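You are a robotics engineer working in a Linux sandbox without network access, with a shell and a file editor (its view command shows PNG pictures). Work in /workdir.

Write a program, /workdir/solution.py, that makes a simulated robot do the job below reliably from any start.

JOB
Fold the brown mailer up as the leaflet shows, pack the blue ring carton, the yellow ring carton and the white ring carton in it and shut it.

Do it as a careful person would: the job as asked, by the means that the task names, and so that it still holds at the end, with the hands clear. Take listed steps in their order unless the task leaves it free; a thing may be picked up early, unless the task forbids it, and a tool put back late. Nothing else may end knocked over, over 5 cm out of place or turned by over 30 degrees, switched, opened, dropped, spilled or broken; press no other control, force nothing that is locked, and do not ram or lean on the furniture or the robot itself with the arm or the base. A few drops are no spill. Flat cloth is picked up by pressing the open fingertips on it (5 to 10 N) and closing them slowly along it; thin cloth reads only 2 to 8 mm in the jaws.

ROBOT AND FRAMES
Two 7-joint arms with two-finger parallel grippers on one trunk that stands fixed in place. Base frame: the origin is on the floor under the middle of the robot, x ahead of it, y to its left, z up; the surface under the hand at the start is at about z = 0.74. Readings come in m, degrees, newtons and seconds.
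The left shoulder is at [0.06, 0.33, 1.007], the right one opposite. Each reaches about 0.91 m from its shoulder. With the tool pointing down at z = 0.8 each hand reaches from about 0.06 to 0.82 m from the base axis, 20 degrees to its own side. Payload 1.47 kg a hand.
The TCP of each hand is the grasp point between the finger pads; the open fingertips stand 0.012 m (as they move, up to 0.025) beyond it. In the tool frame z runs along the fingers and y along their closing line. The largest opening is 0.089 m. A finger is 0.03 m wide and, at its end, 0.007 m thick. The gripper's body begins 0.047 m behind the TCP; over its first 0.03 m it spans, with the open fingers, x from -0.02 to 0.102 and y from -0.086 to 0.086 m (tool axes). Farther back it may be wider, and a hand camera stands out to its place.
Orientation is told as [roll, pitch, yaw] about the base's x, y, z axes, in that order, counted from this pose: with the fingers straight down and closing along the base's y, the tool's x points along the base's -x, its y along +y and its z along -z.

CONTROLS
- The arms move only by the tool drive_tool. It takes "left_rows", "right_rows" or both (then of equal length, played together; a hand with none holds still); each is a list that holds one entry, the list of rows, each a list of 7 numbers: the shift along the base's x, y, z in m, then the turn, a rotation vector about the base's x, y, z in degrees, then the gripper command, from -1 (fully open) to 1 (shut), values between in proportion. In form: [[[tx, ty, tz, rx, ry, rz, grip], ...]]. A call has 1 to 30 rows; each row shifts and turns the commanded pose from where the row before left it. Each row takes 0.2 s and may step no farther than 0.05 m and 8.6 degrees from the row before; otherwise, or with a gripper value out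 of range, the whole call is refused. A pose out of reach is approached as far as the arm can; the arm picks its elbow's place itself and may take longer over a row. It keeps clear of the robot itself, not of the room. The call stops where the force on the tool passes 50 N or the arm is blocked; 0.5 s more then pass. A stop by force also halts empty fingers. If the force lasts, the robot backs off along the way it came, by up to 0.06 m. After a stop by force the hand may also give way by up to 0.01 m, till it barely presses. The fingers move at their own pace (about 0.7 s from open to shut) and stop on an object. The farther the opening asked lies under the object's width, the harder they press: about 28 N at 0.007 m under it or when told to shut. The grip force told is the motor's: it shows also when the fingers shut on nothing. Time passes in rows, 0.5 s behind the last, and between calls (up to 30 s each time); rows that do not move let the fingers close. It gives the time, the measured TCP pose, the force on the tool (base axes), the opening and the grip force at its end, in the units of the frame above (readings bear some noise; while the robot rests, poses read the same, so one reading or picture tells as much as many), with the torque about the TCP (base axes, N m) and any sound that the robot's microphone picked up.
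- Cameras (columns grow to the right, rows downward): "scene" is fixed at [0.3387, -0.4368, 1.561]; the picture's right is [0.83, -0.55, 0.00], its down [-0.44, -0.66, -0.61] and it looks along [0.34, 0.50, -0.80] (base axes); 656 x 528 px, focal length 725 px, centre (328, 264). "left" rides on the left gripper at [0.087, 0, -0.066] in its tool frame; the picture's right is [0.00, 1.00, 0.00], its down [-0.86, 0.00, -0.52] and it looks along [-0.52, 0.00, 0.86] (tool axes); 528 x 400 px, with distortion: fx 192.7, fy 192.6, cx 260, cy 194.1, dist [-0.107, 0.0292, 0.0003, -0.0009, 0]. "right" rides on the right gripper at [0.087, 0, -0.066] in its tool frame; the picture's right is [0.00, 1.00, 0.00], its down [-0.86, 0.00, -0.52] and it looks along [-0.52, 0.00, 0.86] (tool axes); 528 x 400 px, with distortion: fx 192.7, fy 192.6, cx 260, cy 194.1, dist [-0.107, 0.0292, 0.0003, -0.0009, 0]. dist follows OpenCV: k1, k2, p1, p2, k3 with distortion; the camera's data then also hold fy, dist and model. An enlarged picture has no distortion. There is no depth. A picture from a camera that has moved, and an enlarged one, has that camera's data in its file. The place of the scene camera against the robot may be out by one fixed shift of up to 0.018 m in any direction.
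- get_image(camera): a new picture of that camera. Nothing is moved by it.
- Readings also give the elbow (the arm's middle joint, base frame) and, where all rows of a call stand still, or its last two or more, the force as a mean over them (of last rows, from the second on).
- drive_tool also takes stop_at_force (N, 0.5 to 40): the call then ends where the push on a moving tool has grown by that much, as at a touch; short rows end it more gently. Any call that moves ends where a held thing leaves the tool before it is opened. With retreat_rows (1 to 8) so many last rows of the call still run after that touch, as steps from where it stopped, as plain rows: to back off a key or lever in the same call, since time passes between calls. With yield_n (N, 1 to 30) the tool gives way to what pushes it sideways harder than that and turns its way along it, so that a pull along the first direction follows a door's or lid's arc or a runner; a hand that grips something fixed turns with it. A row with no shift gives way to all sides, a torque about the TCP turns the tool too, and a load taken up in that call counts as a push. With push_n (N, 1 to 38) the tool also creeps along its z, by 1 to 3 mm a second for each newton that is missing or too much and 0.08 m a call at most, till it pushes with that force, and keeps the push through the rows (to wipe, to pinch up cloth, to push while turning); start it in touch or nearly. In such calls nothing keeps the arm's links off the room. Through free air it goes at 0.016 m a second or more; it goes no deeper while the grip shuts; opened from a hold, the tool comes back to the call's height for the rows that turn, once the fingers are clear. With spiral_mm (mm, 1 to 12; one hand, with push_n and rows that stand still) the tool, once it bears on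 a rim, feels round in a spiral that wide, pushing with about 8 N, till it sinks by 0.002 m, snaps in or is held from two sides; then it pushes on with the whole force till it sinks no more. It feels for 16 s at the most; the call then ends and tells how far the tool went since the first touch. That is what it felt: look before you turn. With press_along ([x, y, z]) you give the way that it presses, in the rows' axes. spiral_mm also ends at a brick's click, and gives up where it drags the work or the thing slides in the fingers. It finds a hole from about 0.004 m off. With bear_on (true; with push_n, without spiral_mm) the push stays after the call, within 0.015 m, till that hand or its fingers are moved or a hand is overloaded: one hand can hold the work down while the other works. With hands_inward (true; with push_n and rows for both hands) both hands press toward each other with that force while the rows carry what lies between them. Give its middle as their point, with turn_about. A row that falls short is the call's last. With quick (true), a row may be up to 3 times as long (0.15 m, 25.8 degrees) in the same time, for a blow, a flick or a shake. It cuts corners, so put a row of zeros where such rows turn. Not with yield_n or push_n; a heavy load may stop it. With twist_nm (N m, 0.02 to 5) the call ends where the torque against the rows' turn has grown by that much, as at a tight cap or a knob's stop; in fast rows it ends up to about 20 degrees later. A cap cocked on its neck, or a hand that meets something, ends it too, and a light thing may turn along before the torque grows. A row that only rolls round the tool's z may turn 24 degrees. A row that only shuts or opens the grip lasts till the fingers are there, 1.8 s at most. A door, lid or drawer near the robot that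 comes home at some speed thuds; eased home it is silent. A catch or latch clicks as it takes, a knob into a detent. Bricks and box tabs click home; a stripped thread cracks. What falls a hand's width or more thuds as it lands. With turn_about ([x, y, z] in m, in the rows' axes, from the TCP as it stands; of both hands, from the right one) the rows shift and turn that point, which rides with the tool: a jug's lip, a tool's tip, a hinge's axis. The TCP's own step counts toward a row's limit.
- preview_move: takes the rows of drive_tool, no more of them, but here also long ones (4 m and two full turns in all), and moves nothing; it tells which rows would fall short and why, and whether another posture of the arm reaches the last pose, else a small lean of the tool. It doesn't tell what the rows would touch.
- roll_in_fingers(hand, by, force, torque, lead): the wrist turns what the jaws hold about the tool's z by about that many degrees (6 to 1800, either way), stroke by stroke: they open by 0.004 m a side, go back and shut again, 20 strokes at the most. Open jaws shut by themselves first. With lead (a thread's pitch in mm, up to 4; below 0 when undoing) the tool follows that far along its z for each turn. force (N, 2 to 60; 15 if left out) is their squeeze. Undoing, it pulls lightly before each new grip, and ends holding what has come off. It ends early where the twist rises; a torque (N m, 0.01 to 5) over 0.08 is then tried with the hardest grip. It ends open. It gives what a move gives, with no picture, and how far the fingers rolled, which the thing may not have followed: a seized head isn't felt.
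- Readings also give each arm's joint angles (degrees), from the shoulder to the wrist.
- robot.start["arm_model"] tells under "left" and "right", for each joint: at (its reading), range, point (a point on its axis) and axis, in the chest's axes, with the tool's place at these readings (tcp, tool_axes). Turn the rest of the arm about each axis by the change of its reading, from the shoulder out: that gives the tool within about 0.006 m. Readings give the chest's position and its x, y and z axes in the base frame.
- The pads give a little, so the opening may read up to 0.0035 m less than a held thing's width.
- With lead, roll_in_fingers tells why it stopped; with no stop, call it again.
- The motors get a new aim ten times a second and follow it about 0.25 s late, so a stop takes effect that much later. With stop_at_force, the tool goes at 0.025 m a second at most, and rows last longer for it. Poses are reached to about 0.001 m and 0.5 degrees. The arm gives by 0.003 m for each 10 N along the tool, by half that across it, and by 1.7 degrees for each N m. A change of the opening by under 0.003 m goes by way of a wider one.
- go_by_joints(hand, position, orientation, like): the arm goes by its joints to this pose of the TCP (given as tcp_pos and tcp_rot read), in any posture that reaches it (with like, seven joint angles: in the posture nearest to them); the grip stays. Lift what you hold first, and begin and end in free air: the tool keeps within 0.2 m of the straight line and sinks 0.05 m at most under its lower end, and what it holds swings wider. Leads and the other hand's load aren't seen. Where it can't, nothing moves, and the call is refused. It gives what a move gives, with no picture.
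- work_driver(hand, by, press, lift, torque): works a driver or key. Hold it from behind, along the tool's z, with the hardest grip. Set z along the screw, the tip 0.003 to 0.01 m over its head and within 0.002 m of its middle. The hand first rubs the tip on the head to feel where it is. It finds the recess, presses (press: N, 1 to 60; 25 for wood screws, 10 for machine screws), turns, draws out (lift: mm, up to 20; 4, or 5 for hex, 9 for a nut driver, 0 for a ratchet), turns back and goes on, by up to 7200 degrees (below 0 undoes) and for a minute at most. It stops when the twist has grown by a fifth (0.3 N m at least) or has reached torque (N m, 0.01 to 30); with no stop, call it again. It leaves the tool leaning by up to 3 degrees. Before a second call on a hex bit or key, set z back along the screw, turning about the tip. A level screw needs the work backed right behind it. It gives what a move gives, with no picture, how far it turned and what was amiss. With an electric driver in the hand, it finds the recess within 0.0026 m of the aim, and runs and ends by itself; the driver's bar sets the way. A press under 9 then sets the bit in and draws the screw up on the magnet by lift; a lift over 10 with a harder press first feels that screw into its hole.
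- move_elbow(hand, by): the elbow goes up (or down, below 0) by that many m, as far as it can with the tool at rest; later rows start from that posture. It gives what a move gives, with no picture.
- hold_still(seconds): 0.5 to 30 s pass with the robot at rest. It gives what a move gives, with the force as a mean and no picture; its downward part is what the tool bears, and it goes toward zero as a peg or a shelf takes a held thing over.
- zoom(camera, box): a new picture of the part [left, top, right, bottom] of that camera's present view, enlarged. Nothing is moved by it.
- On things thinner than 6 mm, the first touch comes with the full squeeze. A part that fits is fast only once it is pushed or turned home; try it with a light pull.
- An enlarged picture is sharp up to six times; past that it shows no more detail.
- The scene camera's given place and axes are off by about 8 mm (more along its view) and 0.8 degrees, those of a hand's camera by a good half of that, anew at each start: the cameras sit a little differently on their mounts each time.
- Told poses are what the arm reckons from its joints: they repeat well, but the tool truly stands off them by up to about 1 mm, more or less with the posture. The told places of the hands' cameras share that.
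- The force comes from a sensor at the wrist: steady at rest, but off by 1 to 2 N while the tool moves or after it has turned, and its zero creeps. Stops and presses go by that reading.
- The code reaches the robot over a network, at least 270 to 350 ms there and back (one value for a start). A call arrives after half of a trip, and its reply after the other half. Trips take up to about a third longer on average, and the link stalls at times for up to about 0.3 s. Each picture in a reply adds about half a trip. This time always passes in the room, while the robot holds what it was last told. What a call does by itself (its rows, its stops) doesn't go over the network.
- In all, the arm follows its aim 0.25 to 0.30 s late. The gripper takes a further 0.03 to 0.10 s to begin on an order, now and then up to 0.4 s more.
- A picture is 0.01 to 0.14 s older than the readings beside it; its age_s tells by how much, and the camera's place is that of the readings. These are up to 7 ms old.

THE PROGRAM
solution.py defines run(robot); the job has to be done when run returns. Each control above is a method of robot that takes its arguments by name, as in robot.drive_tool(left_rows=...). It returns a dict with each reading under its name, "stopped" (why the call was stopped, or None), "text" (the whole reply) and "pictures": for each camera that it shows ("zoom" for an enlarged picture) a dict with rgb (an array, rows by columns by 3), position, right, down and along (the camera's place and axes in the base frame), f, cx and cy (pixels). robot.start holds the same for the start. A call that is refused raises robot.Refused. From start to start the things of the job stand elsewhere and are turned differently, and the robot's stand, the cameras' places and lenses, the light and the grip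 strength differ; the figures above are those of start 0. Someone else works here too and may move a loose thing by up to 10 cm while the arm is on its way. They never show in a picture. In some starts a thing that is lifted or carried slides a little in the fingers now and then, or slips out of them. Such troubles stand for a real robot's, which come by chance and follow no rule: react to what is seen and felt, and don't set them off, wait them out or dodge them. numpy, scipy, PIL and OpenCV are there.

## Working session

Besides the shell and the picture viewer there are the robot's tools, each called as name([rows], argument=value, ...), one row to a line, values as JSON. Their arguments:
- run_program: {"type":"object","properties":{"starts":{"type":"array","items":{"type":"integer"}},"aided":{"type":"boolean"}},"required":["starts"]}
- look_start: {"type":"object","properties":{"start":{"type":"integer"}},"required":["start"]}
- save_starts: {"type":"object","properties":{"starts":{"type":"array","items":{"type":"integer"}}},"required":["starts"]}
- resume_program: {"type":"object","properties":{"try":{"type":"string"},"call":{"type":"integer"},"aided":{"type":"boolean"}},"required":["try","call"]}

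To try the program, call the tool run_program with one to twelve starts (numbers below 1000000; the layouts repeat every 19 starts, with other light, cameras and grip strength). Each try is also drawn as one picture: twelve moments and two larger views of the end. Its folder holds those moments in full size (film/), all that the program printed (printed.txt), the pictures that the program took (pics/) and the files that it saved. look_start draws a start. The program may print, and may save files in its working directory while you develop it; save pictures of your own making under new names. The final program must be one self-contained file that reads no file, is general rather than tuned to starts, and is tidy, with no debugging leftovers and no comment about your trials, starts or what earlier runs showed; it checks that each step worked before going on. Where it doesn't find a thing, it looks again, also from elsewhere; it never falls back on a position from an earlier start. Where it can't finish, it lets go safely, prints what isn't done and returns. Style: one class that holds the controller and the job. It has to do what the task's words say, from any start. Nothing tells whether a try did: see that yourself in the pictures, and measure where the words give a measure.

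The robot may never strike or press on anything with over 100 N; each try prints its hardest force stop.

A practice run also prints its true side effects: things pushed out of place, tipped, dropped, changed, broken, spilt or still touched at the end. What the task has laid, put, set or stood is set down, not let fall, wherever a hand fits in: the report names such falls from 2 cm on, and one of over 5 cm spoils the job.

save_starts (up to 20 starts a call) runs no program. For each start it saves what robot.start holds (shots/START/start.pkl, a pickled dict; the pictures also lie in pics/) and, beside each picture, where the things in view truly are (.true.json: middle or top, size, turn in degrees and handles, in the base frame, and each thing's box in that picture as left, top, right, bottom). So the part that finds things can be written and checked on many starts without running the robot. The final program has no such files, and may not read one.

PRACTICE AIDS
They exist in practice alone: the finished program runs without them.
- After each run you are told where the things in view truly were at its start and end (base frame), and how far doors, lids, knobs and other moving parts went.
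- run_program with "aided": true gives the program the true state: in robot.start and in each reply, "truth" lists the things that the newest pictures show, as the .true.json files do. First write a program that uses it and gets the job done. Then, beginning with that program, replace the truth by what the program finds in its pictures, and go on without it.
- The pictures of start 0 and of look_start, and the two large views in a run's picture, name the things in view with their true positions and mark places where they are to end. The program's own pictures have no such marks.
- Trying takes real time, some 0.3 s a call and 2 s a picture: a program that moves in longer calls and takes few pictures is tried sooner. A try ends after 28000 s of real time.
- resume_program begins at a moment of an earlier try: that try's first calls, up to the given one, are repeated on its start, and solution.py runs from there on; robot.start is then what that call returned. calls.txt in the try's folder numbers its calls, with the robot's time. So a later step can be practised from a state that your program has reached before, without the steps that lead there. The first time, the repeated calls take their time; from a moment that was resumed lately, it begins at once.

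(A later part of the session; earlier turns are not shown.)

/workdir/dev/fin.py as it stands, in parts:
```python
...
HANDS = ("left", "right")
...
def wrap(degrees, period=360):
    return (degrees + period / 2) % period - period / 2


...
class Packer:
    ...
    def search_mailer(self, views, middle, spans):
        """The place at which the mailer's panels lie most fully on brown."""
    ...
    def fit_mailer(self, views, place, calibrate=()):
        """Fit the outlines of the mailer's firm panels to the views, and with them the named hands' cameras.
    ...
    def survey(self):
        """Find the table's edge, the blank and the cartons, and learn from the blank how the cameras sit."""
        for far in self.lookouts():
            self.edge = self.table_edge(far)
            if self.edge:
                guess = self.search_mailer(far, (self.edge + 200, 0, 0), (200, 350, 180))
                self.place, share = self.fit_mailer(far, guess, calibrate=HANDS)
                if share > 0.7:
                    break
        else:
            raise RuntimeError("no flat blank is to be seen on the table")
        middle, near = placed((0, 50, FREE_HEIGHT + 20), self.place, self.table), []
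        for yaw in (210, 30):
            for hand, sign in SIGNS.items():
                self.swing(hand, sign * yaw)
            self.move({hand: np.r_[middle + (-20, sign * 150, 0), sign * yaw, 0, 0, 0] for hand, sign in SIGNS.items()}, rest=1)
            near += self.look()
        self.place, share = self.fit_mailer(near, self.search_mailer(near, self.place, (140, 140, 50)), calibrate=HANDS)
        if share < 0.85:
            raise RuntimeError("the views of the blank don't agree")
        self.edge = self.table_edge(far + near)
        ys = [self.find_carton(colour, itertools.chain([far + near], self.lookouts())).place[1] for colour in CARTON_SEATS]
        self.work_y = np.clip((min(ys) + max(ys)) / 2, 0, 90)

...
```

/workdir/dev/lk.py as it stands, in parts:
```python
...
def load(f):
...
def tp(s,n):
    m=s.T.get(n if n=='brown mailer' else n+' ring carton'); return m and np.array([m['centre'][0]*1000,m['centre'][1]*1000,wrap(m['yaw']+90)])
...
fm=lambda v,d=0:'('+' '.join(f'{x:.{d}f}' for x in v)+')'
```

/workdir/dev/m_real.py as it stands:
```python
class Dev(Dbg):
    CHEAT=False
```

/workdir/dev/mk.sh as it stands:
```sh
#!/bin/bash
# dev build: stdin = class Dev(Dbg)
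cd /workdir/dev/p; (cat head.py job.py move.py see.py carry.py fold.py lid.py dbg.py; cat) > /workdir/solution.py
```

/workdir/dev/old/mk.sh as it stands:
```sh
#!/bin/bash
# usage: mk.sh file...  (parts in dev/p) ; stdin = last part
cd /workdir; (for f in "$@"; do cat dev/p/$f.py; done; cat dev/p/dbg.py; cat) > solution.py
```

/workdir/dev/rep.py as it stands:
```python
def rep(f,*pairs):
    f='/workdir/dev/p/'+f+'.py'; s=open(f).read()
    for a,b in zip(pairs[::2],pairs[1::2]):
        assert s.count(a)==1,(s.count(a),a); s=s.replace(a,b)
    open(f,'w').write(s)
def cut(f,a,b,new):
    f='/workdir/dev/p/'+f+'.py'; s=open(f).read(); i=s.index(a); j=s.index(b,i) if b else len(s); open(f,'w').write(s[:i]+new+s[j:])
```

View /workdir/view/m.png

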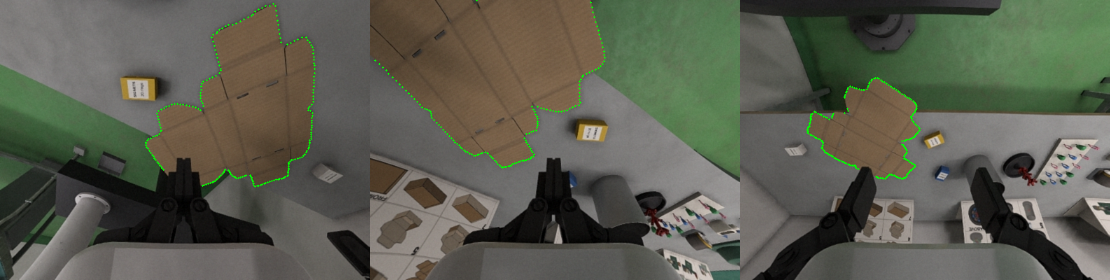

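```bash
cd /workdir/dev; cat > e1.py <<'E'
from rep import *
rep('see','self.place, share = self.fit_mailer(near, self.search_mailer(near, self.place, (140, 140, 50)), calibrate=HANDS)','self.place, share = self.fit_mailer(far + near, self.place, calibrate=HANDS)')
E
python e1.py; cat > q1.py <<'E'
from lk import *
from multiprocessing import Pool
def one(d):
    A=[load(f) for f in sorted(glob.glob(d+'/look*.pkl'))[:3]]
    s0=A[2][0]; t0=tp(s0,'brown mailer'); VV=A[0][1]+A[1][1]+A[2][1]
    for v in VV: v.error=s0.camera_error[v.hand]
    e0=wrap(s0.place-t0); p,q=s0.fit_mailer(VV,s0.place,HANDS)
    return f"{d[-2:]}{fm(e0)}>{fm(wrap(p-t0),1)}{q:.2f}"
print(*Pool(2).map(one,sorted(glob.glob('/workdir/runs/042_start*')+glob.glob('/workdir/runs/03[78]_start*'))))
E
OMP_NUM_THREADS=1 OPENBLAS_NUM_THREADS=1 python q1.py; ./mk.sh < m_real.py
```

```text
t0(-6 -1 -0)>(0.4 0.2 -0.1)0.98 t1(-2 -8 1)>(-0.5 -0.9 0.3)0.99 12(0 0 0)>(0.1 -0.4 0.2)0.99 14(-1 -1 -0)>(-0.4 -1.0 -0.4)0.97 17(0 2 0)>(-0.7 -0.1 0.2)0.98 18(1 -3 -1)>(0.3 0.8 -0.3)0.98 t2(0 0 0)>(0.2 0.4 0.2)0.99 t3(-3 -6 -0)>(-0.8 0.5 -0.1)0.98 t4(1 -0 0)>(1.3 0.7 0.5)0.99 t5(0 1 -0)>(-0.0 0.3 -0.4)0.99 t6(-1 -4 0)>(-0.3 -1.3 0.1)0.98 t8(4 2 -0)>(1.1 -0.4 -0.4)0.99 40(2 5 1)>(-0.0 1.6 0.4)0.99 44(7 -0 1)>(0.6 0.7 0.8)0.98 45(2 0 -1)>(-0.4 0.3 -0.3)0.99 47(-4 -1 -0)>(1.1 -0.5 -0.1)0.99 48(3 -3 0)>(-0.6 -0.9 -0.3)0.99 49(1 -1 0)>(0.8 -1.1 0.4)0.99 51(1 -2 -0)>(-0.3 0.0 -0.4)0.99 53(2 1 0)>(0.1 0.3 0.3)0.99 54(3 1 0)>(-0.8 0.5 0.1)1.00 58(0 -0 1)>(0.0 1.0 0.6)0.97 60(-1 1 -1)>(0.2 0.3 -0.1)0.99 62(3 1 -0)>(0.2 -0.2 -0.6)0.98 76(-0 -3 0)>(-0.2 0.0 -0.1)0.99 77(2 -1 0)>(1.3 -1.3 0.4)0.98 78(3 1 -0)>(0.7 0.2 0.1)0.99 79(3 -4 -0)>(-0.4 0.4 -0.3)0.99 80(7 -0 1)>(0.9 0.6 0.5)0.99 81(0 2 -0)>(1.1 1.1 -0.4)0.99 82(3 -0 0)>(-0.8 -0.2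 0.2)0.98 83(2 5 -0)>(-0.6 1.2 -0.5)0.99 84(-3 4 0)>(-0.6 -0.3 -0.6)0.99 85(8 3 0)>(0.9 -0.7 -0.1)0.99 86(-2 -2 -0)>(-0.6 -0.3 0.1)0.99 87(4 -1 0)>(0.3 -0.4 0.5)0.99
```

run_program(starts=[88,89,90,91,92,93,94,101,103,104], aided=true)

```text
start 88: the program ran to its end; ended at 942 s after 436 calls; force stops 0; side effects: none; picture: runs/043_start88/film.png
truly, at the start (base frame, m): brown mailer middle [0.573, 0.036, 0.741], turned -55.0 degrees; blue ring carton middle [0.723, 0.304, 0.754], turned -106.0 degrees; brown mailer inside top [0.576, 0.038, 0.743], turned -55.0 degrees; yellow ring carton middle [0.601, 0.381, 0.754], turned -71.0 degrees; white ring carton middle [0.645, -0.299, 0.754], turned -105.0 degrees; brown mailer right inner wall middle [0.68, -0.115, 0.741], turned to 0.0 degrees (shut 90.0, open 0.0); brown mailer right front ear middle [0.573, -0.108, 0.741], turned to -0.0 degrees (shut 90.0, open 0.0); brown mailer right wall top middle [0.662, -0.09, 0.741], turned to 0.0 degrees (shut 90.0, open 0.0); brown mailer right outer wall middle [0.645, -0.065, 0.741], turned to -0.0 degrees (shut 90.0, open 0.0); brown mailer right back ear middle [0.71, -0.012, 0.741], turned to 0.0 degrees (shut 90.0, open 0.0); brown mailer front wall middle [0.504, -0.013, 0.741], turned to 0.0 degrees (shut 90.0, open 0.0); brown mailer left inner wall middle [0.467, 0.187, 0.741], turned to 0.0 degrees (shut 90.0, open 0.0); brown mailer left wall top middle [0.484, 0.162, 0.741], turned to 0.0 degrees (shut 90.0, open 0.0); brown mailer left outer wall middle [0.502, 0.137, 0.741], turned to -0.0 degrees (shut 90.0, open 0.0); brown mailer left front ear middle [0.437, 0.084, 0.741], turned to -0.0 degrees (shut 90.0, open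 0.0); brown mailer left back ear middle [0.574, 0.181, 0.741], turned to 0.0 degrees (shut 90.0, open 0.0)
truly, at the end (base frame, m): brown mailer right wall top middle [0.502, -0.094, 0.797], turned to 88.5 degrees (shut 90.0, open 0.0); brown mailer left wall top middle [0.504, 0.092, 0.797], turned to 89.1 degrees (shut 90.0, open 0.0); brown mailer right outer wall middle [0.502, -0.097, 0.769], turned to 89.5 degrees (shut 90.0, open 0.0); brown mailer right lid wing middle [0.502, -0.086, 0.774], turned to 88.9 degrees (shut 90.0, open 0.0); brown mailer right inner wall middle [0.503, -0.09, 0.77], turned to 90.7 degrees (shut 90.0, open 0.0); brown mailer left outer wall middle [0.504, 0.095, 0.769], turned to 89.5 degrees (shut 90.0, open 0.0); brown mailer left lid wing middle [0.504, 0.084, 0.774], turned to 89.9 degrees (shut 90.0, open 0.0); brown mailer left inner wall middle [0.504, 0.088, 0.77], turned to 90.2 degrees (shut 90.0, open 0.0); brown mailer lid middle [0.504, -0.001, 0.794], turned to 91.0 degrees (shut 90.0, open 0.0); brown mailer front wall middle [0.445, 0.0, 0.769], turned to 89.0 degrees (shut 90.0, open 0.0); brown mailer tuck flap middle [0.449, 0.0, 0.768], turned to 88.5 degrees (shut 90.0, open 0.0); brown mailer back wall middle [0.56, -0.002, 0.769], turned to 91.4 degrees (shut 90.0, open 0.0); steel flask middle [0.665, 0.505, 0.807], turned -90.0 degrees
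truly, parts that move: brown mailer right inner wall turns from 90 (shut) to 0 (open) degrees: 0 at the start, 0 to 108.7 on the way, 90.7 at the end; brown mailer right front ear turns from 90 (shut) to 0 (open) degrees: -0 at the start, -4.9 to 167 on the way, 89.5 at the end; brown mailer right wall top turns from 90 (shut) to 0 (open) degrees: 0 at the start, 0 to 98.4 on the way, 88.5 at the end; brown mailer right outer wall turns from 90 (shut) to 0 (open) degrees: -0 at the start, -0 to 90.4 on the way, 89.5 at the end; brown mailer right back ear turns from 90 (shut) to 0 (open) degrees: 0 at the start, -24.1 to 155.6 on the way, 89.5 at the end; brown mailer front wall turns from 90 (shut) to 0 (open) degrees: 0 at the start, -3.4 to 137.5 on the way, 89 at the end; brown mailer left inner wall turns from 90 (shut) to 0 (open) degrees: 0 at the start, 0 to 107.4 on the way, 90.2 at the end; brown mailer left wall top turns from 90 (shut) to 0 (open) degrees: 0 at the start, 0 to 91.4 on the way, 89.1 at the end
The mailer is packed and shut.

start 89: the program ran to its end; ended at 1035 s after 508 calls; force stops 0; side effects: none; picture: runs/043_start89/film.png
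truly, at the start (base frame, m): brown mailer middle [0.584, -0.022, 0.741], turned -114.0 degrees; blue ring carton middle [0.662, 0.249, 0.754], turned -76.0 degrees; brown mailer inside top [0.588, -0.024, 0.743], turned -114.0 degrees; yellow ring carton middle [0.819, 0.181, 0.754], turned 9.0 degrees; white ring carton middle [0.574, -0.379, 0.754], turned 57.0 degrees; brown mailer right inner wall middle [0.508, -0.191, 0.741], turned to 0.0 degrees (shut 90.0, open 0.0); brown mailer left front ear middle [0.556, 0.119, 0.741], turned to -0.0 degrees (shut 90.0, open 0.0); brown mailer right wall top middle [0.521, -0.163, 0.741], turned to 0.0 degrees (shut 90.0, open 0.0); brown mailer right front ear middle [0.459, -0.095, 0.741], turned to -0.0 degrees (shut 90.0, open 0.0); brown mailer right outer wall middle [0.533, -0.135, 0.741], turned to -0.0 degrees (shut 90.0, open 0.0); brown mailer front wall middle [0.507, 0.012, 0.741], turned to 0.0 degrees (shut 90.0, open 0.0); brown mailer left outer wall middle [0.635, 0.09, 0.741], turned to -0.0 degrees (shut 90.0, open 0.0); brown mailer right back ear middle [0.612, -0.164, 0.741], turned to 0.0 degrees (shut 90.0, open 0.0); brown mailer left wall top middle [0.647, 0.118, 0.741], turned to 0.0 degrees (shut 90.0, open 0.0); brown mailer left inner wall middle [0.66, 0.146, 0.741], turned to 0.0 degrees (shut 90.0, open 0.0); steel flask middle [0.665, 0.405, 0.807], turned -90.0 degrees
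truly, at the end (base frame, m): brown mailer middle [0.568, -0.001, 0.741], turned -106.0 degrees; blue ring carton middle [0.599, 0.042, 0.757], turned -107.0 degrees; white ring carton middle [0.55, 0.003, 0.757], turned 74.0 degrees; brown mailer right wall top middle [0.543, -0.09, 0.797], turned to 88.8 degrees (shut 90.0, open 0.0); brown mailer right lid wing middle [0.543, -0.083, 0.812], turned to 87.8 degrees (shut 90.0, open 0.0); brown mailer right outer wall middle [0.542, -0.094, 0.769], turned to 89.5 degrees (shut 90.0, open 0.0); brown mailer left lid wing middle [0.589, 0.082, 0.812], turned to 87.8 degrees (shut 90.0, open 0.0); brown mailer left wall top middle [0.593, 0.088, 0.797], turned to 87.7 degrees (shut 90.0, open 0.0); brown mailer left outer wall middle [0.594, 0.091, 0.769], turned to 89.5 degrees (shut 90.0, open 0.0); brown mailer lid middle [0.577, -0.004, 0.828], turned to 54.8 degrees (shut 90.0, open 0.0); brown mailer back wall middle [0.623, -0.017, 0.769], turned to 91.4 degrees (shut 90.0, open 0.0); brown mailer tuck flap middle [0.511, 0.015, 0.85], turned to 55.7 degrees (shut 90.0, open 0.0); brown mailer front wall middle [0.513, 0.014, 0.769], turned to 91.4 degrees (shut 90.0, open 0.0); leaflet middle [0.998, 0.033, 0.873], turned -94.0 degrees; steel flask middle [0.665, 0.405, 0.807], turned -90.0 degrees
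truly, parts that move: brown mailer right inner wall turns from 90 (shut) to 0 (open) degrees: 0 at the start, 0 to 107.5 on the way, 90.5 at the end; brown mailer left front ear turns from 90 (shut) to 0 (open) degrees: -0 at the start, -3.5 to 164.6 on the way, 89.5 at the end; brown mailer right wall top turns from 90 (shut) to 0 (open) degrees: 0 at the start, 0 to 96.1 on the way, 88.8 at the end; brown mailer right front ear turns from 90 (shut) to 0 (open) degrees: -0 at the start, -3.5 to 162.6 on the way, 89.5 at the end; brown mailer right outer wall turns from 90 (shut) to 0 (open) degrees: -0 at the start, -0 to 90.4 on the way, 89.5 at the end; brown mailer front wall turns from 90 (shut) to 0 (open) degrees: 0 at the start, -2.9 to 136.6 on the way, 91.4 at the end; brown mailer left outer wall turns from 90 (shut) to 0 (open) degrees: -0 at the start, -0 to 90.4 on the way, 89.5 at the end; brown mailer right back ear turns from 90 (shut) to 0 (open) degrees: 0 at the start, -24.6 to 155.1 on the way, 89.5 at the end
Could not pack the yellow carton: the fingers don't hold the carton by its sides
Could not shut the lid: the lid stands at only 55 degrees
Could not shut the lid: the lid stands at only 55 degrees
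Could not shut the lid: the lid stands at only 55 degrees
Could not shut the lid: left hand out of reach, approached as far as the arm can
Could not shut the lid: left hand out of reach, approached as far as the arm can
Not done: shut the lid

start 90: the program ran to its end; ended at 1024 s after 457 calls; force stops 1, the hardest at 50 N; side effects: none; picture: runs/043_start90/film.png
truly, at the start (base frame, m): brown mailer middle [0.603, 0.13, 0.741], turned -154.0 degrees; blue ring carton middle [0.753, 0.283, 0.754], turned 115.0 degrees; brown mailer inside top [0.605, 0.126, 0.743], turned -154.0 degrees; yellow ring carton middle [0.562, 0.31, 0.754], turned 115.0 degrees; white ring carton middle [0.598, -0.275, 0.754], turned -160.0 degrees; brown mailer right back ear middle [0.533, 0.003, 0.741], turned to 0.0 degrees (shut 90.0, open 0.0); brown mailer right lid wing middle [0.582, -0.069, 0.741], turned to 0.0 degrees (shut 90.0, open 0.0); brown mailer right inner wall middle [0.437, 0.049, 0.741], turned to -0.0 degrees (shut 90.0, open 0.0); brown mailer right wall top middle [0.464, 0.062, 0.741], turned to -0.0 degrees (shut 90.0, open 0.0); brown mailer right outer wall middle [0.492, 0.076, 0.741], turned to -0.0 degrees (shut 90.0, open 0.0); brown mailer lid middle [0.676, -0.022, 0.741], turned to -0.0 degrees (shut 90.0, open 0.0); brown mailer right front ear middle [0.46, 0.154, 0.741], turned to -0.0 degrees (shut 90.0, open 0.0); brown mailer back wall middle [0.64, 0.053, 0.741], turned to -0.0 degrees (shut 90.0, open 0.0); brown mailer front wall middle [0.566, 0.206, 0.741], turned to 0.0 degrees (shut 90.0, open 0.0); brown mailer tuck flap middle [0.711, -0.094, 0.741], turned to -0.0 degrees (shut 90.0, open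 0.0); steel flask middle [0.665, 0.505, 0.807], turned -90.0 degrees
truly, at the end (base frame, m): brown mailer right wall top middle [0.54, -0.078, 0.797], turned to 89.0 degrees (shut 90.0, open 0.0); brown mailer left wall top middle [0.557, 0.106, 0.797], turned to 87.9 degrees (shut 90.0, open 0.0); brown mailer right outer wall middle [0.539, -0.082, 0.769], turned to 89.5 degrees (shut 90.0, open 0.0); brown mailer left outer wall middle [0.557, 0.11, 0.769], turned to 89.5 degrees (shut 90.0, open 0.0); brown mailer right lid wing middle [0.54, -0.07, 0.774], turned to 89.2 degrees (shut 90.0, open 0.0); brown mailer right inner wall middle [0.54, -0.075, 0.77], turned to 90.3 degrees (shut 90.0, open 0.0); brown mailer left lid wing middle [0.556, 0.098, 0.774], turned to 90.2 degrees (shut 90.0, open 0.0); brown mailer left inner wall middle [0.556, 0.102, 0.77], turned to 91.3 degrees (shut 90.0, open 0.0); brown mailer lid middle [0.548, 0.014, 0.794], turned to 91.0 degrees (shut 90.0, open 0.0); brown mailer front wall middle [0.49, 0.019, 0.769], turned to 89.0 degrees (shut 90.0, open 0.0); brown mailer tuck flap middle [0.493, 0.019, 0.768], turned to 88.6 degrees (shut 90.0, open 0.0); brown mailer back wall middle [0.605, 0.009, 0.769], turned to 91.4 degrees (shut 90.0, open 0.0); steel flask middle [0.665, 0.505, 0.807], turned -90.0 degrees
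truly, parts that move: brown mailer right back ear turns from 90 (shut) to 0 (open) degrees: 0 at the start, -26.3 to 155.6 on the way, 89.5 at the end; brown mailer right lid wing turns from 90 (shut) to 0 (open) degrees: 0 at the start, 0 to 172 on the way, 89.2 at the end; brown mailer right inner wall turns from 90 (shut) to 0 (open) degrees: -0 at the start, -0 to 107.4 on the way, 90.3 at the end; brown mailer right wall top turns from 90 (shut) to 0 (open) degrees: -0 at the start, -0 to 92.2 on the way, 89 at the end; brown mailer right outer wall turns from 90 (shut) to 0 (open) degrees: -0 at the start, -0 to 90.4 on the way, 89.5 at the end; brown mailer lid turns from 90 (shut) to 0 (open) degrees: -0 at the start, -36.5 to 91 on the way, 91 at the end; brown mailer right front ear turns from 90 (shut) to 0 (open) degrees: -0 at the start, -2.4 to 163.6 on the way, 89.5 at the end; brown mailer back wall turns from 90 (shut) to 0 (open) degrees: -0 at the start, -0.2 to 146.4 on the way, 91.4 at the end
Could not clear the yellow carton out of the way: stopped in row 7 (left hand): the held thing left the tool; the commanded pose is now the measured one
Could not raise and roll the left side wall: stopped in row 8 (left hand): the force on the tool passed its limit at 50 N (the readings are from after the stop); the commanded pose is now the measured one
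The mailer is packed and shut.

start 91: the program ran to its end; ended at 899 s after 407 calls; force stops 0; side effects: none; picture: runs/043_start91/film.png
truly, at the start (base frame, m): brown mailer middle [0.554, 0.015, 0.741], turned -103.0 degrees; blue ring carton middle [0.542, 0.297, 0.754], turned 111.0 degrees; brown mailer inside top [0.558, 0.014, 0.743], turned -103.0 degrees; yellow ring carton middle [0.755, 0.246, 0.754], turned -92.0 degrees; white ring carton middle [0.796, -0.272, 0.754], turned -89.0 degrees; brown mailer left front ear middle [0.498, 0.149, 0.741], turned to -0.0 degrees (shut 90.0, open 0.0); brown mailer left inner wall middle [0.595, 0.195, 0.741], turned to 0.0 degrees (shut 90.0, open 0.0); brown mailer left wall top middle [0.588, 0.166, 0.741], turned to 0.0 degrees (shut 90.0, open 0.0); brown mailer left outer wall middle [0.581, 0.136, 0.741], turned to -0.0 degrees (shut 90.0, open 0.0); brown mailer right front ear middle [0.446, -0.081, 0.741], turned to -0.0 degrees (shut 90.0, open 0.0); brown mailer right wall top middle [0.52, -0.135, 0.741], turned to 0.0 degrees (shut 90.0, open 0.0); brown mailer right inner wall middle [0.513, -0.165, 0.741], turned to 0.0 degrees (shut 90.0, open 0.0); brown mailer right outer wall middle [0.527, -0.105, 0.741], turned to -0.0 degrees (shut 90.0, open 0.0); brown mailer front wall middle [0.471, 0.034, 0.741], turned to 0.0 degrees (shut 90.0, open 0.0); brown mailer left back ear middle [0.662, 0.112, 0.741], turned to 0.0 degrees (shut 90.0, open 0.0); brown mailer right back ear middle [0.61, -0.118, 0.741], turned to 0.0 degrees (shut 90.0, open 0.0)
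truly, at the end (base frame, m): brown mailer inside top [0.549, 0.001, 0.743], turned -88.0 degrees; brown mailer right wall top middle [0.547, -0.092, 0.797], turned to 88.3 degrees (shut 90.0, open 0.0); brown mailer left wall top middle [0.542, 0.093, 0.797], turned to 88.6 degrees (shut 90.0, open 0.0); brown mailer right outer wall middle [0.547, -0.095, 0.769], turned to 89.5 degrees (shut 90.0, open 0.0); brown mailer right lid wing middle [0.547, -0.084, 0.774], turned to 88.9 degrees (shut 90.0, open 0.0); brown mailer right inner wall middle [0.547, -0.088, 0.77], turned to 91.0 degrees (shut 90.0, open 0.0); brown mailer left outer wall middle [0.542, 0.097, 0.769], turned to 89.5 degrees (shut 90.0, open 0.0); brown mailer left lid wing middle [0.542, 0.086, 0.774], turned to 88.9 degrees (shut 90.0, open 0.0); brown mailer left inner wall middle [0.542, 0.09, 0.77], turned to 90.6 degrees (shut 90.0, open 0.0); brown mailer lid middle [0.545, 0.001, 0.794], turned to 91.0 degrees (shut 90.0, open 0.0); brown mailer front wall middle [0.487, -0.001, 0.769], turned to 89.0 degrees (shut 90.0, open 0.0); brown mailer tuck flap middle [0.49, -0.001, 0.768], turned to 88.6 degrees (shut 90.0, open 0.0); brown mailer back wall middle [0.601, 0.002, 0.769], turned to 91.4 degrees (shut 90.0, open 0.0); steel flask middle [0.665, 0.505, 0.807], turned -90.0 degrees
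truly, parts that move: brown mailer left front ear turns from 90 (shut) to 0 (open) degrees: -0 at the start, -1.9 to 162.2 on the way, 89.5 at the end; brown mailer left inner wall turns from 90 (shut) to 0 (open) degrees: 0 at the start, 0 to 109.4 on the way, 90.6 at the end; brown mailer left wall top turns from 90 (shut) to 0 (open) degrees: 0 at the start, 0 to 94.4 on the way, 88.6 at the end; brown mailer left outer wall turns from 90 (shut) to 0 (open) degrees: -0 at the start, -0 to 90.5 on the way, 89.5 at the end; brown mailer right front ear turns from 90 (shut) to 0 (open) degrees: -0 at the start, -1.8 to 167 on the way, 89.5 at the end; brown mailer right wall top turns from 90 (shut) to 0 (open) degrees: 0 at the start, 0 to 96 on the way, 88.3 at the end; brown mailer right inner wall turns from 90 (shut) to 0 (open) degrees: 0 at the start, 0 to 109.4 on the way, 91 at the end; brown mailer right outer wall turns from 90 (shut) to 0 (open) degrees: -0 at the start, -0 to 90.4 on the way, 89.5 at the end
The mailer is packed and shut.

start 92: the program ran to its end; ended at 857 s after 408 calls; force stops 0; side effects: none; picture: runs/043_start92/film.png
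truly, at the start (base frame, m): brown mailer middle [0.498, 0.074, 0.741], turned -91.0 degrees; blue ring carton middle [0.582, 0.338, 0.754], turned 153.0 degrees; brown mailer inside top [0.502, 0.074, 0.743], turned -91.0 degrees; yellow ring carton middle [0.723, 0.434, 0.754], turned 169.0 degrees; white ring carton middle [0.572, -0.263, 0.754], turned 160.0 degrees; brown mailer right wall top middle [0.496, -0.08, 0.741], turned to 0.0 degrees (shut 90.0, open 0.0); brown mailer right inner wall middle [0.495, -0.111, 0.741], turned to 0.0 degrees (shut 90.0, open 0.0); brown mailer right outer wall middle [0.496, -0.049, 0.741], turned to -0.0 degrees (shut 90.0, open 0.0); brown mailer right back ear middle [0.58, -0.045, 0.741], turned to 0.0 degrees (shut 90.0, open 0.0); brown mailer right front ear middle [0.412, -0.042, 0.741], turned to -0.0 degrees (shut 90.0, open 0.0); brown mailer right lid wing middle [0.666, -0.033, 0.741], turned to 0.0 degrees (shut 90.0, open 0.0); brown mailer back wall middle [0.583, 0.073, 0.741], turned to -0.0 degrees (shut 90.0, open 0.0); brown mailer front wall middle [0.413, 0.075, 0.741], turned to 0.0 degrees (shut 90.0, open 0.0); brown mailer lid middle [0.666, 0.072, 0.741], turned to -0.0 degrees (shut 90.0, open 0.0); brown mailer left front ear middle [0.416, 0.193, 0.741], turned to -0.0 degrees (shut 90.0, open 0.0); brown mailer left inner wall middle [0.5, 0.259, 0.741], turned to 0.0 degrees (shut 90.0, open 0.0)
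truly, at the end (base frame, m): brown mailer right wall top middle [0.454, -0.098, 0.797], turned to 88.2 degrees (shut 90.0, open 0.0); brown mailer left wall top middle [0.463, 0.087, 0.797], turned to 89.2 degrees (shut 90.0, open 0.0); brown mailer right outer wall middle [0.454, -0.101, 0.769], turned to 89.5 degrees (shut 90.0, open 0.0); brown mailer right lid wing middle [0.454, -0.09, 0.774], turned to 89.3 degrees (shut 90.0, open 0.0); brown mailer right inner wall middle [0.454, -0.094, 0.77], turned to 91.1 degrees (shut 90.0, open 0.0); brown mailer left outer wall middle [0.463, 0.091, 0.769], turned to 89.5 degrees (shut 90.0, open 0.0); brown mailer left lid wing middle [0.462, 0.079, 0.774], turned to 89.2 degrees (shut 90.0, open 0.0); brown mailer left inner wall middle [0.463, 0.083, 0.77], turned to 90.0 degrees (shut 90.0, open 0.0); brown mailer lid middle [0.459, -0.005, 0.794], turned to 91.0 degrees (shut 90.0, open 0.0); brown mailer front wall middle [0.4, -0.002, 0.769], turned to 89.0 degrees (shut 90.0, open 0.0); brown mailer tuck flap middle [0.404, -0.003, 0.768], turned to 88.5 degrees (shut 90.0, open 0.0); brown mailer back wall middle [0.515, -0.008, 0.769], turned to 91.4 degrees (shut 90.0, open 0.0); steel flask middle [0.615, 0.555, 0.807], turned -90.0 degrees
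truly, parts that move: brown mailer right wall top turns from 90 (shut) to 0 (open) degrees: 0 at the start, 0 to 95.7 on the way, 88.2 at the end; brown mailer right inner wall turns from 90 (shut) to 0 (open) degrees: 0 at the start, 0 to 110.4 on the way, 91.1 at the end; brown mailer right outer wall turns from 90 (shut) to 0 (open) degrees: -0 at the start, -0 to 90.4 on the way, 89.5 at the end; brown mailer right back ear turns from 90 (shut) to 0 (open) degrees: 0 at the start, -27.4 to 158.1 on the way, 89.5 at the end; brown mailer right front ear turns from 90 (shut) to 0 (open) degrees: -0 at the start, -5.1 to 161.7 on the way, 89.5 at the end; brown mailer right lid wing turns from 90 (shut) to 0 (open) degrees: 0 at the start, -0.5 to 172 on the way, 89.3 at the end; brown mailer back wall turns from 90 (shut) to 0 (open) degrees: -0 at the start, -0.3 to 146.8 on the way, 91.4 at the end; brown mailer front wall turns from 90 (shut) to 0 (open) degrees: 0 at the start, -3.2 to 137.6 on the way, 89 at the end
The mailer is packed and shut.

start 93: the program ran to its end; ended at 677 s after 335 calls; force stops 0; side effects: none; picture: runs/043_start93/film.png
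truly, at the start (base frame, m): brown mailer middle [0.52, -0.053, 0.742], turned -88.0 degrees; blue ring carton middle [0.551, 0.239, 0.754], turned 35.0 degrees; brown mailer inside top [0.524, -0.053, 0.743], turned -88.0 degrees; yellow ring carton middle [0.675, 0.116, 0.754], turned 172.0 degrees; white ring carton middle [0.726, -0.304, 0.754], turned 83.0 degrees; brown mailer right front ear middle [0.441, -0.174, 0.741], turned to 0.0 degrees (shut 90.0, open 0.0); brown mailer left inner wall middle [0.513, 0.131, 0.742], turned to 0.0 degrees (shut 90.0, open 0.0); brown mailer left wall top middle [0.514, 0.101, 0.742], turned to 0.0 degrees (shut 90.0, open 0.0); brown mailer left front ear middle [0.432, 0.061, 0.742], turned to 0.0 degrees (shut 90.0, open 0.0); brown mailer right wall top middle [0.526, -0.208, 0.742], turned to 0.0 degrees (shut 90.0, open 0.0); brown mailer right inner wall middle [0.527, -0.238, 0.742], turned to 0.0 degrees (shut 90.0, open 0.0); brown mailer right outer wall middle [0.524, -0.177, 0.742], turned to 0.0 degrees (shut 90.0, open 0.0); brown mailer left outer wall middle [0.515, 0.07, 0.742], turned to 0.0 degrees (shut 90.0, open 0.0); brown mailer front wall middle [0.435, -0.057, 0.741], turned to 0.0 degrees (shut 90.0, open 0.0); steel flask middle [0.615, 0.405, 0.807], turned -90.0 degrees; brown mailer left back ear middle [0.599, 0.067, 0.742], turned to 0.0 degrees (shut 90.0, open 0.0)
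truly, at the end (base frame, m): brown mailer middle [0.491, 0.005, 0.741], turned -87.0 degrees; blue ring carton middle [0.511, 0.376, 0.754], turned -2.0 degrees; brown mailer inside top [0.495, 0.006, 0.743], turned -87.0 degrees; yellow ring carton middle [0.45, 0.468, 0.754], turned 180.0 degrees; white ring carton middle [0.459, -0.315, 0.754], turned 3.0 degrees; steel flask middle [0.619, 0.406, 0.807], turned -89.0 degrees; brown mailer right lid wing middle [0.569, -0.095, 0.852], turned to 8.4 degrees (shut 90.0, open 0.0); brown mailer right wall top middle [0.495, -0.087, 0.796], turned to 90.9 degrees (shut 90.0, open 0.0); brown mailer right front ear middle [0.462, -0.089, 0.769], turned to 89.5 degrees (shut 90.0, open 0.0); brown mailer right outer wall middle [0.495, -0.09, 0.769], turned to 89.5 degrees (shut 90.0, open 0.0); brown mailer right inner wall middle [0.495, -0.083, 0.769], turned to 88.4 degrees (shut 90.0, open 0.0); brown mailer right back ear middle [0.529, -0.085, 0.769], turned to 89.5 degrees (shut 90.0, open 0.0); brown mailer lid middle [0.566, 0.009, 0.85], turned to -13.3 degrees (shut 90.0, open 0.0); brown mailer tuck flap middle [0.588, 0.01, 0.927], turned to -0.0 degrees (shut 90.0, open 0.0); brown mailer left lid wing middle [0.561, 0.114, 0.852], turned to 0.0 degrees (shut 90.0, open 0.0); brown mailer front wall middle [0.432, 0.002, 0.769], turned to 87.9 degrees (shut 90.0, open 0.0)
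truly, parts that move: brown mailer right front ear turns from 90 (shut) to 0 (open) degrees: 0 at the start, -0.5 to 159.2 on the way, 89.5 at the end; brown mailer left inner wall turns from 90 (shut) to 0 (open) degrees: 0 at the start, 0 to 107.4 on the way, 88.9 at the end; brown mailer left wall top turns from 90 (shut) to 0 (open) degrees: 0 at the start, 0 to 92.8 on the way, 90.4 at the end; brown mailer left front ear turns from 90 (shut) to 0 (open) degrees: 0 at the start, -0.5 to 168.9 on the way, 89.5 at the end; brown mailer right wall top turns from 90 (shut) to 0 (open) degrees: 0 at the start, 0 to 94.4 on the way, 90.9 at the end; brown mailer right inner wall turns from 90 (shut) to 0 (open) degrees: 0 at the start, 0 to 109 on the way, 88.4 at the end; brown mailer right outer wall turns from 90 (shut) to 0 (open) degrees: 0 at the start, 0 to 90.4 on the way, 89.5 at the end; brown mailer left outer wall turns from 90 (shut) to 0 (open) degrees: 0 at the start, 0 to 90.4 on the way, 89.5 at the end
Could not clear the white carton out of the way: stopped in row 18 (right hand): the held thing left the tool; the commanded pose is now the measured one
Could not pack the blue carton: stopped in row 8 (left hand): the held thing left the tool; the commanded pose is now the measured one
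Could not pack the blue carton: something is in the way of the hand
Could not pack the blue carton: something is in the way of the hand
Could not pack the blue carton: something is in the way of the hand
Could not pack the blue carton: something is in the way of the hand
Not done: pack the blue carton; pack the yellow carton; pack the white carton; fold the right wing; bend the tuck flap; fold the left wing; shut the lid

start 94: the program ran to its end; ended at 1006 s after 469 calls; force stops 0; side effects: none; picture: runs/043_start94/film.png
truly, at the start (base frame, m): brown mailer middle [0.571, 0.066, 0.741], turned -120.0 degrees; blue ring carton middle [0.546, 0.335, 0.754], turned 27.0 degrees; brown mailer inside top [0.574, 0.064, 0.743], turned -120.0 degrees; yellow ring carton middle [0.716, 0.326, 0.754], turned 28.0 degrees; white ring carton middle [0.631, -0.202, 0.754], turned -23.0 degrees; brown mailer right inner wall middle [0.477, -0.093, 0.741], turned to 0.0 degrees (shut 90.0, open 0.0); brown mailer right wall top middle [0.492, -0.067, 0.741], turned to 0.0 degrees (shut 90.0, open 0.0); brown mailer right outer wall middle [0.508, -0.04, 0.741], turned to -0.0 degrees (shut 90.0, open 0.0); brown mailer right front ear middle [0.439, 0.007, 0.741], turned to -0.0 degrees (shut 90.0, open 0.0); brown mailer right back ear middle [0.583, -0.078, 0.741], turned to 0.0 degrees (shut 90.0, open 0.0); brown mailer front wall middle [0.497, 0.109, 0.741], turned to 0.0 degrees (shut 90.0, open 0.0); brown mailer back wall middle [0.644, 0.023, 0.741], turned to -0.0 degrees (shut 90.0, open 0.0); brown mailer right lid wing middle [0.664, -0.11, 0.741], turned to 0.0 degrees (shut 90.0, open 0.0); brown mailer lid middle [0.716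, -0.019, 0.741], turned to -0.0 degrees (shut 90.0, open 0.0); brown mailer left front ear middle [0.558, 0.21, 0.741], turned to -0.0 degrees (shut 90.0, open 0.0); brown mailer left outer wall middle [0.633, 0.173, 0.741], turned to -0.0 degrees (shut 90.0, open 0.0)
truly, at the end (base frame, m): brown mailer right wall top middle [0.507, -0.095, 0.797], turned to 89.0 degrees (shut 90.0, open 0.0); brown mailer left wall top middle [0.51, 0.091, 0.797], turned to 88.9 degrees (shut 90.0, open 0.0); brown mailer right outer wall middle [0.507, -0.098, 0.769], turned to 89.5 degrees (shut 90.0, open 0.0); brown mailer right lid wing middle [0.507, -0.087, 0.774], turned to 89.2 degrees (shut 90.0, open 0.0); brown mailer right inner wall middle [0.507, -0.091, 0.77], turned to 90.3 degrees (shut 90.0, open 0.0); brown mailer left outer wall middle [0.51, 0.094, 0.769], turned to 89.5 degrees (shut 90.0, open 0.0); brown mailer left lid wing middle [0.509, 0.083, 0.774], turned to 88.9 degrees (shut 90.0, open 0.0); brown mailer left inner wall middle [0.51, 0.087, 0.77], turned to 90.4 degrees (shut 90.0, open 0.0); brown mailer lid middle [0.509, -0.002, 0.794], turned to 91.0 degrees (shut 90.0, open 0.0); brown mailer front wall middle [0.45, -0.001, 0.769], turned to 89.0 degrees (shut 90.0, open 0.0); brown mailer tuck flap middle [0.453, -0.001, 0.768], turned to 88.5 degrees (shut 90.0, open 0.0); brown mailer back wall middle [0.565, -0.003, 0.769], turned to 91.4 degrees (shut 90.0, open 0.0); steel flask middle [0.665, 0.555, 0.807], turned -90.0 degrees
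truly, parts that move: brown mailer right inner wall turns from 90 (shut) to 0 (open) degrees: 0 at the start, 0 to 107.3 on the way, 90.3 at the end; brown mailer right wall top turns from 90 (shut) to 0 (open) degrees: 0 at the start, 0 to 92.6 on the way, 89 at the end; brown mailer right outer wall turns from 90 (shut) to 0 (open) degrees: -0 at the start, -0 to 90.4 on the way, 89.5 at the end; brown mailer right front ear turns from 90 (shut) to 0 (open) degrees: -0 at the start, -2.6 to 165.1 on the way, 89.5 at the end; brown mailer right back ear turns from 90 (shut) to 0 (open) degrees: 0 at the start, -22.7 to 154.1 on the way, 89.5 at the end; brown mailer front wall turns from 90 (shut) to 0 (open) degrees: 0 at the start, -2.9 to 136.2 on the way, 89 at the end; brown mailer back wall turns from 90 (shut) to 0 (open) degrees: -0 at the start, -0.2 to 145.2 on the way, 91.4 at the end; brown mailer right lid wing turns from 90 (shut) to 0 (open) degrees: 0 at the start, 0 to 172 on the way, 89.2 at the end
Could not clear the yellow carton out of the way: the carton slipped out of the fingers
Could not pack the yellow carton: stopped in row 16 (left hand): the held thing left the tool; the commanded pose is now the measured one
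Could not pack the white carton: stopped in row 9 (right hand): the held thing left the tool; the commanded pose is now the measured one
The mailer is packed and shut.

start 101: the program ran to its end; ended at 1029 s after 477 calls; force stops 0; side effects: none; picture: runs/043_start101/film.png
truly, at the start (base frame, m): brown mailer middle [0.59, 0.048, 0.741], turned 55.0 degrees; blue ring carton middle [0.7, 0.361, 0.754], turned -113.0 degrees; brown mailer inside top [0.586, 0.05, 0.743], turned 55.0 degrees; yellow ring carton middle [0.53, 0.318, 0.754], turned 27.0 degrees; white ring carton middle [0.583, -0.233, 0.754], turned -174.0 degrees; brown mailer right lid wing middle [0.509, 0.23, 0.741], turned to 0.0 degrees (shut 90.0, open 0.0); brown mailer tuck flap middle [0.385, 0.189, 0.741], turned to -0.0 degrees (shut 90.0, open 0.0); brown mailer lid middle [0.451, 0.143, 0.741], turned to -0.0 degrees (shut 90.0, open 0.0); brown mailer left wall top middle [0.502, -0.079, 0.741], turned to 0.0 degrees (shut 90.0, open 0.0); brown mailer left outer wall middle [0.52, -0.054, 0.741], turned to -0.0 degrees (shut 90.0, open 0.0); brown mailer left inner wall middle [0.485, -0.104, 0.741], turned to 0.0 degrees (shut 90.0, open 0.0); brown mailer right back ear middle [0.588, 0.192, 0.741], turned to 0.0 degrees (shut 90.0, open 0.0); brown mailer left front ear middle [0.592, -0.097, 0.741], turned to -0.0 degrees (shut 90.0, open 0.0); brown mailer left back ear middle [0.454, -0.002, 0.741], turned to 0.0 degrees (shut 90.0, open 0.0); brown mailer back wall middle [0.52, 0.096, 0.741], turned to -0.0 degrees (shut 90.0, open 0.0); brown mailer front wall middle [0.659, 0.0, 0.741], turned to 0.0 degrees (shut 90.0, open 0.0)
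truly, at the end (base frame, m): brown mailer right wall top middle [0.507, -0.095, 0.797], turned to 86.7 degrees (shut 90.0, open 0.0); brown mailer left wall top middle [0.507, 0.09, 0.797], turned to 86.7 degrees (shut 90.0, open 0.0); brown mailer right outer wall middle [0.507, -0.099, 0.769], turned to 89.5 degrees (shut 90.0, open 0.0); brown mailer right lid wing middle [0.507, -0.087, 0.774], turned to 89.5 degrees (shut 90.0, open 0.0); brown mailer right inner wall middle [0.507, -0.091, 0.77], turned to 92.6 degrees (shut 90.0, open 0.0); brown mailer left outer wall middle [0.507, 0.094, 0.769], turned to 89.5 degrees (shut 90.0, open 0.0); brown mailer left lid wing middle [0.507, 0.082, 0.774], turned to 89.5 degrees (shut 90.0, open 0.0); brown mailer left inner wall middle [0.507, 0.086, 0.77], turned to 92.6 degrees (shut 90.0, open 0.0); brown mailer lid middle [0.507, -0.003, 0.794], turned to 90.6 degrees (shut 90.0, open 0.0); brown mailer tuck flap middle [0.452, -0.003, 0.768], turned to 88.9 degrees (shut 90.0, open 0.0); brown mailer front wall middle [0.449, -0.003, 0.769], turned to 89.0 degrees (shut 90.0, open 0.0); brown mailer back wall middle [0.564, -0.003, 0.769], turned to 91.4 degrees (shut 90.0, open 0.0); steel flask middle [0.665, 0.505, 0.807], turned -90.0 degrees
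truly, parts that move: brown mailer right lid wing turns from 90 (shut) to 0 (open) degrees: 0 at the start, 0 to 170.9 on the way, 89.5 at the end; brown mailer tuck flap turns from 90 (shut) to 0 (open) degrees: -0 at the start, -0.6 to 102.4 on the way, 88.9 at the end; brown mailer lid turns from 90 (shut) to 0 (open) degrees: -0 at the start, -32 to 90.6 on the way, 90.6 at the end; brown mailer left wall top turns from 90 (shut) to 0 (open) degrees: 0 at the start, 0 to 90 on the way, 86.7 at the end; brown mailer left outer wall turns from 90 (shut) to 0 (open) degrees: -0 at the start, -0 to 90.5 on the way, 89.5 at the end; brown mailer left inner wall turns from 90 (shut) to 0 (open) degrees: 0 at the start, 0 to 108.5 on the way, 92.6 at the end; brown mailer right back ear turns from 90 (shut) to 0 (open) degrees: 0 at the start, -17.6 to 153.4 on the way, 89.5 at the end; brown mailer left front ear turns from 90 (shut) to 0 (open) degrees: -0 at the start, -2.6 to 162 on the way, 89.5 at the end
Could not pack the white carton: the fingers don't hold the carton by its sides
The mailer is packed and shut.

start 103: the program ran to its end; ended at 389 s after 184 calls; force stops 4, the hardest at 53 N; side effects: none; picture: runs/043_start103/film.png
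truly, at the start (base frame, m): brown mailer middle [0.675, -0.036, 0.741], turned 52.0 degrees; blue ring carton middle [0.593, 0.309, 0.754], turned 45.0 degrees; brown mailer inside top [0.672, -0.033, 0.743], turned 52.0 degrees; yellow ring carton middle [0.771, 0.264, 0.754], turned 45.0 degrees; white ring carton middle [0.58, -0.287, 0.754], turned 145.0 degrees; brown mailer tuck flap middle [0.48, 0.118, 0.741], turned to -0.0 degrees (shut 90.0, open 0.0); brown mailer lid middle [0.543, 0.069, 0.741], turned to -0.0 degrees (shut 90.0, open 0.0); brown mailer right lid wing middle [0.607, 0.152, 0.741], turned to 0.0 degrees (shut 90.0, open 0.0); brown mailer left lid wing middle [0.477, -0.012, 0.741], turned to 0.0 degrees (shut 90.0, open 0.0); brown mailer back wall middle [0.608, 0.017, 0.741], turned to -0.0 degrees (shut 90.0, open 0.0); brown mailer left inner wall middle [0.56, -0.181, 0.741], turned to 0.0 degrees (shut 90.0, open 0.0); brown mailer left back ear middle [0.536, -0.076, 0.741], turned to 0.0 degrees (shut 90.0, open 0.0); brown mailer left wall top middle [0.579, -0.157, 0.741], turned to 0.0 degrees (shut 90.0, open 0.0); brown mailer right back ear middle [0.682, 0.108, 0.741], turned to 0.0 degrees (shut 90.0, open 0.0); brown mailer left outer wall middle [0.598, -0.133, 0.741], turned to -0.0 degrees (shut 90.0, open 0.0); brown mailer left front ear middle [0.667, -0.18, 0.741], turned to -0.0 degrees (shut 90.0, open 0.0)
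truly, at the end (base frame, m): brown mailer middle [0.608, 0.024, 0.741], turned -64.0 degrees; blue ring carton middle [0.549, 0.392, 0.754], turned 0.0 degrees; brown mailer inside top [0.612, 0.025, 0.743], turned -64.0 degrees; yellow ring carton middle [0.549, 0.483, 0.754], turned 0.0 degrees; white ring carton middle [0.548, -0.369, 0.754], turned 180.0 degrees; brown mailer lid middle [0.695, 0.066, 0.845], turned to -11.1 degrees (shut 90.0, open 0.0); brown mailer left lid wing middle [0.649, 0.16, 0.846], turned to 0.0 degrees (shut 90.0, open 0.0); brown mailer back wall middle [0.666, 0.052, 0.768], turned to 75.0 degrees (shut 90.0, open 0.0); brown mailer left back ear middle [0.617, 0.159, 0.766], turned to -6.6 degrees (shut 90.0, open 0.0); brown mailer right front ear middle [0.587, -0.118, 0.753], turned to 0.0 degrees (shut 90.0, open 0.0); brown mailer front wall middle [0.535, -0.012, 0.753], turned to 25.9 degrees (shut 90.0, open 0.0); brown mailer left outer wall middle [0.554, 0.135, 0.742], turned to 0.0 degrees (shut 90.0, open 0.0); brown mailer tuck flap middle [0.726, 0.082, 0.916], turned to 0.0 degrees (shut 90.0, open 0.0); brown mailer left wall top middle [0.54, 0.162, 0.742], turned to 0.0 degrees (shut 90.0, open 0.0); brown mailer left front ear middle [0.484, 0.094, 0.753], turned to 1.2 degrees (shut 90.0, open 0.0); brown mailer right lid wing middle [0.739, -0.029, 0.847], turned to 8.5 degrees (shut 90.0, open 0.0)
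truly, parts that move: brown mailer tuck flap turns from 90 (shut) to 0 (open) degrees: -0 at the start, -0 to -0 on the way, 0 at the end; brown mailer lid turns from 90 (shut) to 0 (open) degrees: -0 at the start, -32.8 to 7.4 on the way, -11.1 at the end; brown mailer right lid wing turns from 90 (shut) to 0 (open) degrees: 0 at the start, 0 to 14.4 on the way, 8.5 at the end; brown mailer left lid wing turns from 90 (shut) to 0 (open) degrees: 0 at the start, 0 to 0 on the way, 0 at the end; brown mailer back wall turns from 90 (shut) to 0 (open) degrees: -0 at the start, -0.3 to 143.6 on the way, 75 at the end; brown mailer left inner wall turns from 90 (shut) to 0 (open) degrees: 0 at the start, 0 to 0 on the way, -0 at the end; brown mailer left back ear turns from 90 (shut) to 0 (open) degrees: 0 at the start, -6.6 to 0.1 on the way, -6.6 at the end; brown mailer left wall top turns from 90 (shut) to 0 (open) degrees: 0 at the start, 0 to 0.1 on the way, 0 at the end
Could not raise the front wall: the front stands at only 25 degrees
Could not raise the front wall: stopped in row 9 (right hand): the force on the tool passed its limit at 50 N (the readings are from after the stop); the commanded pose is now the measured one
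Could not raise the front wall: stopped in row 7 (right hand): the force on the tool passed its limit at 50 N (the readings are from after the stop); the commanded pose is now the measured one
Could not raise the front wall: stopped in row 9 (right hand): the force on the tool passed its limit at 53 N (the readings are from after the stop); the commanded pose is now the measured one
Could not raise the front wall: stopped in row 7 (right hand): the force on the tool passed its limit at 50 N (the readings are from after the stop); the commanded pose is now the measured one
Not done: raise the front wall; fold the right ears in; fold the left ears in; raise and roll the left side wall; click the left wall's tabs home; raise and roll the right side wall; click the right wall's tabs home; pack the blue carton; pack the yellow carton; pack the white carton; fold the right wing; bend the tuck flap; fold the left wing; shut the lid

start 104: the program ran to its end; ended at 976 s after 449 calls; force stops 0; side effects: none; picture: runs/043_start104/film.png
truly, at the start (base frame, m): brown mailer middle [0.613, -0.125, 0.741], turned 131.0 degrees; blue ring carton middle [0.454, 0.315, 0.754], turned -16.0 degrees; brown mailer inside top [0.61, -0.128, 0.743], turned 131.0 degrees; yellow ring carton middle [0.6, 0.251, 0.754], turned -44.0 degrees; white ring carton middle [0.595, -0.439, 0.754], turned 4.0 degrees; brown mailer right lid wing middle [0.417, -0.157, 0.741], turned to 0.0 degrees (shut 90.0, open 0.0); brown mailer right inner wall middle [0.493, 0.014, 0.741], turned to 0.0 degrees (shut 90.0, open 0.0); brown mailer lid middle [0.486, -0.236, 0.741], turned to -0.0 degrees (shut 90.0, open 0.0); brown mailer right back ear middle [0.473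, -0.091, 0.741], turned to 0.0 degrees (shut 90.0, open 0.0); brown mailer tuck flap middle [0.426, -0.288, 0.741], turned to -0.0 degrees (shut 90.0, open 0.0); brown mailer right wall top middle [0.512, -0.009, 0.741], turned to 0.0 degrees (shut 90.0, open 0.0); brown mailer back wall middle [0.549, -0.181, 0.741], turned to -0.0 degrees (shut 90.0, open 0.0); brown mailer right outer wall middle [0.533, -0.032, 0.741], turned to -0.0 degrees (shut 90.0, open 0.0); brown mailer right front ear middle [0.6, 0.018, 0.741], turned to -0.0 degrees (shut 90.0, open 0.0); brown mailer left lid wing middle [0.553, -0.316, 0.741], turned to 0.0 degrees (shut 90.0, open 0.0); brown mailer left back ear middle [0.627, -0.269, 0.741], turned to 0.0 degrees (shut 90.0, open 0.0)
truly, at the end (base frame, m): brown mailer right wall top middle [0.507, -0.095, 0.797], turned to 89.0 degrees (shut 90.0, open 0.0); brown mailer left wall top middle [0.495, 0.09, 0.797], turned to 88.7 degrees (shut 90.0, open 0.0); brown mailer right outer wall middle [0.507, -0.098, 0.769], turned to 89.5 degrees (shut 90.0, open 0.0); brown mailer right lid wing middle [0.506, -0.087, 0.774], turned to 88.9 degrees (shut 90.0, open 0.0); brown mailer right inner wall middle [0.507, -0.091, 0.77], turned to 90.3 degrees (shut 90.0, open 0.0); brown mailer left outer wall middle [0.495, 0.093, 0.769], turned to 89.5 degrees (shut 90.0, open 0.0); brown mailer left lid wing middle [0.496, 0.082, 0.774], turned to 88.9 degrees (shut 90.0, open 0.0); brown mailer left inner wall middle [0.496, 0.086, 0.77], turned to 90.5 degrees (shut 90.0, open 0.0); brown mailer lid middle [0.501, -0.003, 0.794], turned to 91.0 degrees (shut 90.0, open 0.0); brown mailer front wall middle [0.443, -0.006, 0.769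], turned to 89.0 degrees (shut 90.0, open 0.0); brown mailer tuck flap middle [0.446, -0.006, 0.768], turned to 88.5 degrees (shut 90.0, open 0.0); brown mailer back wall middle [0.558, 0.001, 0.769], turned to 91.4 degrees (shut 90.0, open 0.0); steel flask middle [0.615, 0.405, 0.807], turned -90.0 degrees; sprue base middle [0.615, 0.59, 0.793], turned -90.0 degrees
truly, parts that move: brown mailer right lid wing turns from 90 (shut) to 0 (open) degrees: 0 at the start, 0 to 170.5 on the way, 88.9 at the end; brown mailer right inner wall turns from 90 (shut) to 0 (open) degrees: 0 at the start, 0 to 110 on the way, 90.3 at the end; brown mailer lid turns from 90 (shut) to 0 (open) degrees: -0 at the start, -36.5 to 91 on the way, 91 at the end; brown mailer right back ear turns from 90 (shut) to 0 (open) degrees: 0 at the start, -23.9 to 156.2 on the way, 89.5 at the end; brown mailer tuck flap turns from 90 (shut) to 0 (open) degrees: -0 at the start, -0.4 to 102.7 on the way, 88.5 at the end; brown mailer right wall top turns from 90 (shut) to 0 (open) degrees: 0 at the start, 0 to 95.7 on the way, 89 at the end; brown mailer back wall turns from 90 (shut) to 0 (open) degrees: -0 at the start, -0.2 to 145.7 on the way, 91.4 at the end; brown mailer right outer wall turns from 90 (shut) to 0 (open) degrees: -0 at the start, -0 to 90.4 on the way, 89.5 at the end
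Could not pack the white carton: something is in the way of the hand
The mailer is packed and shut.
```

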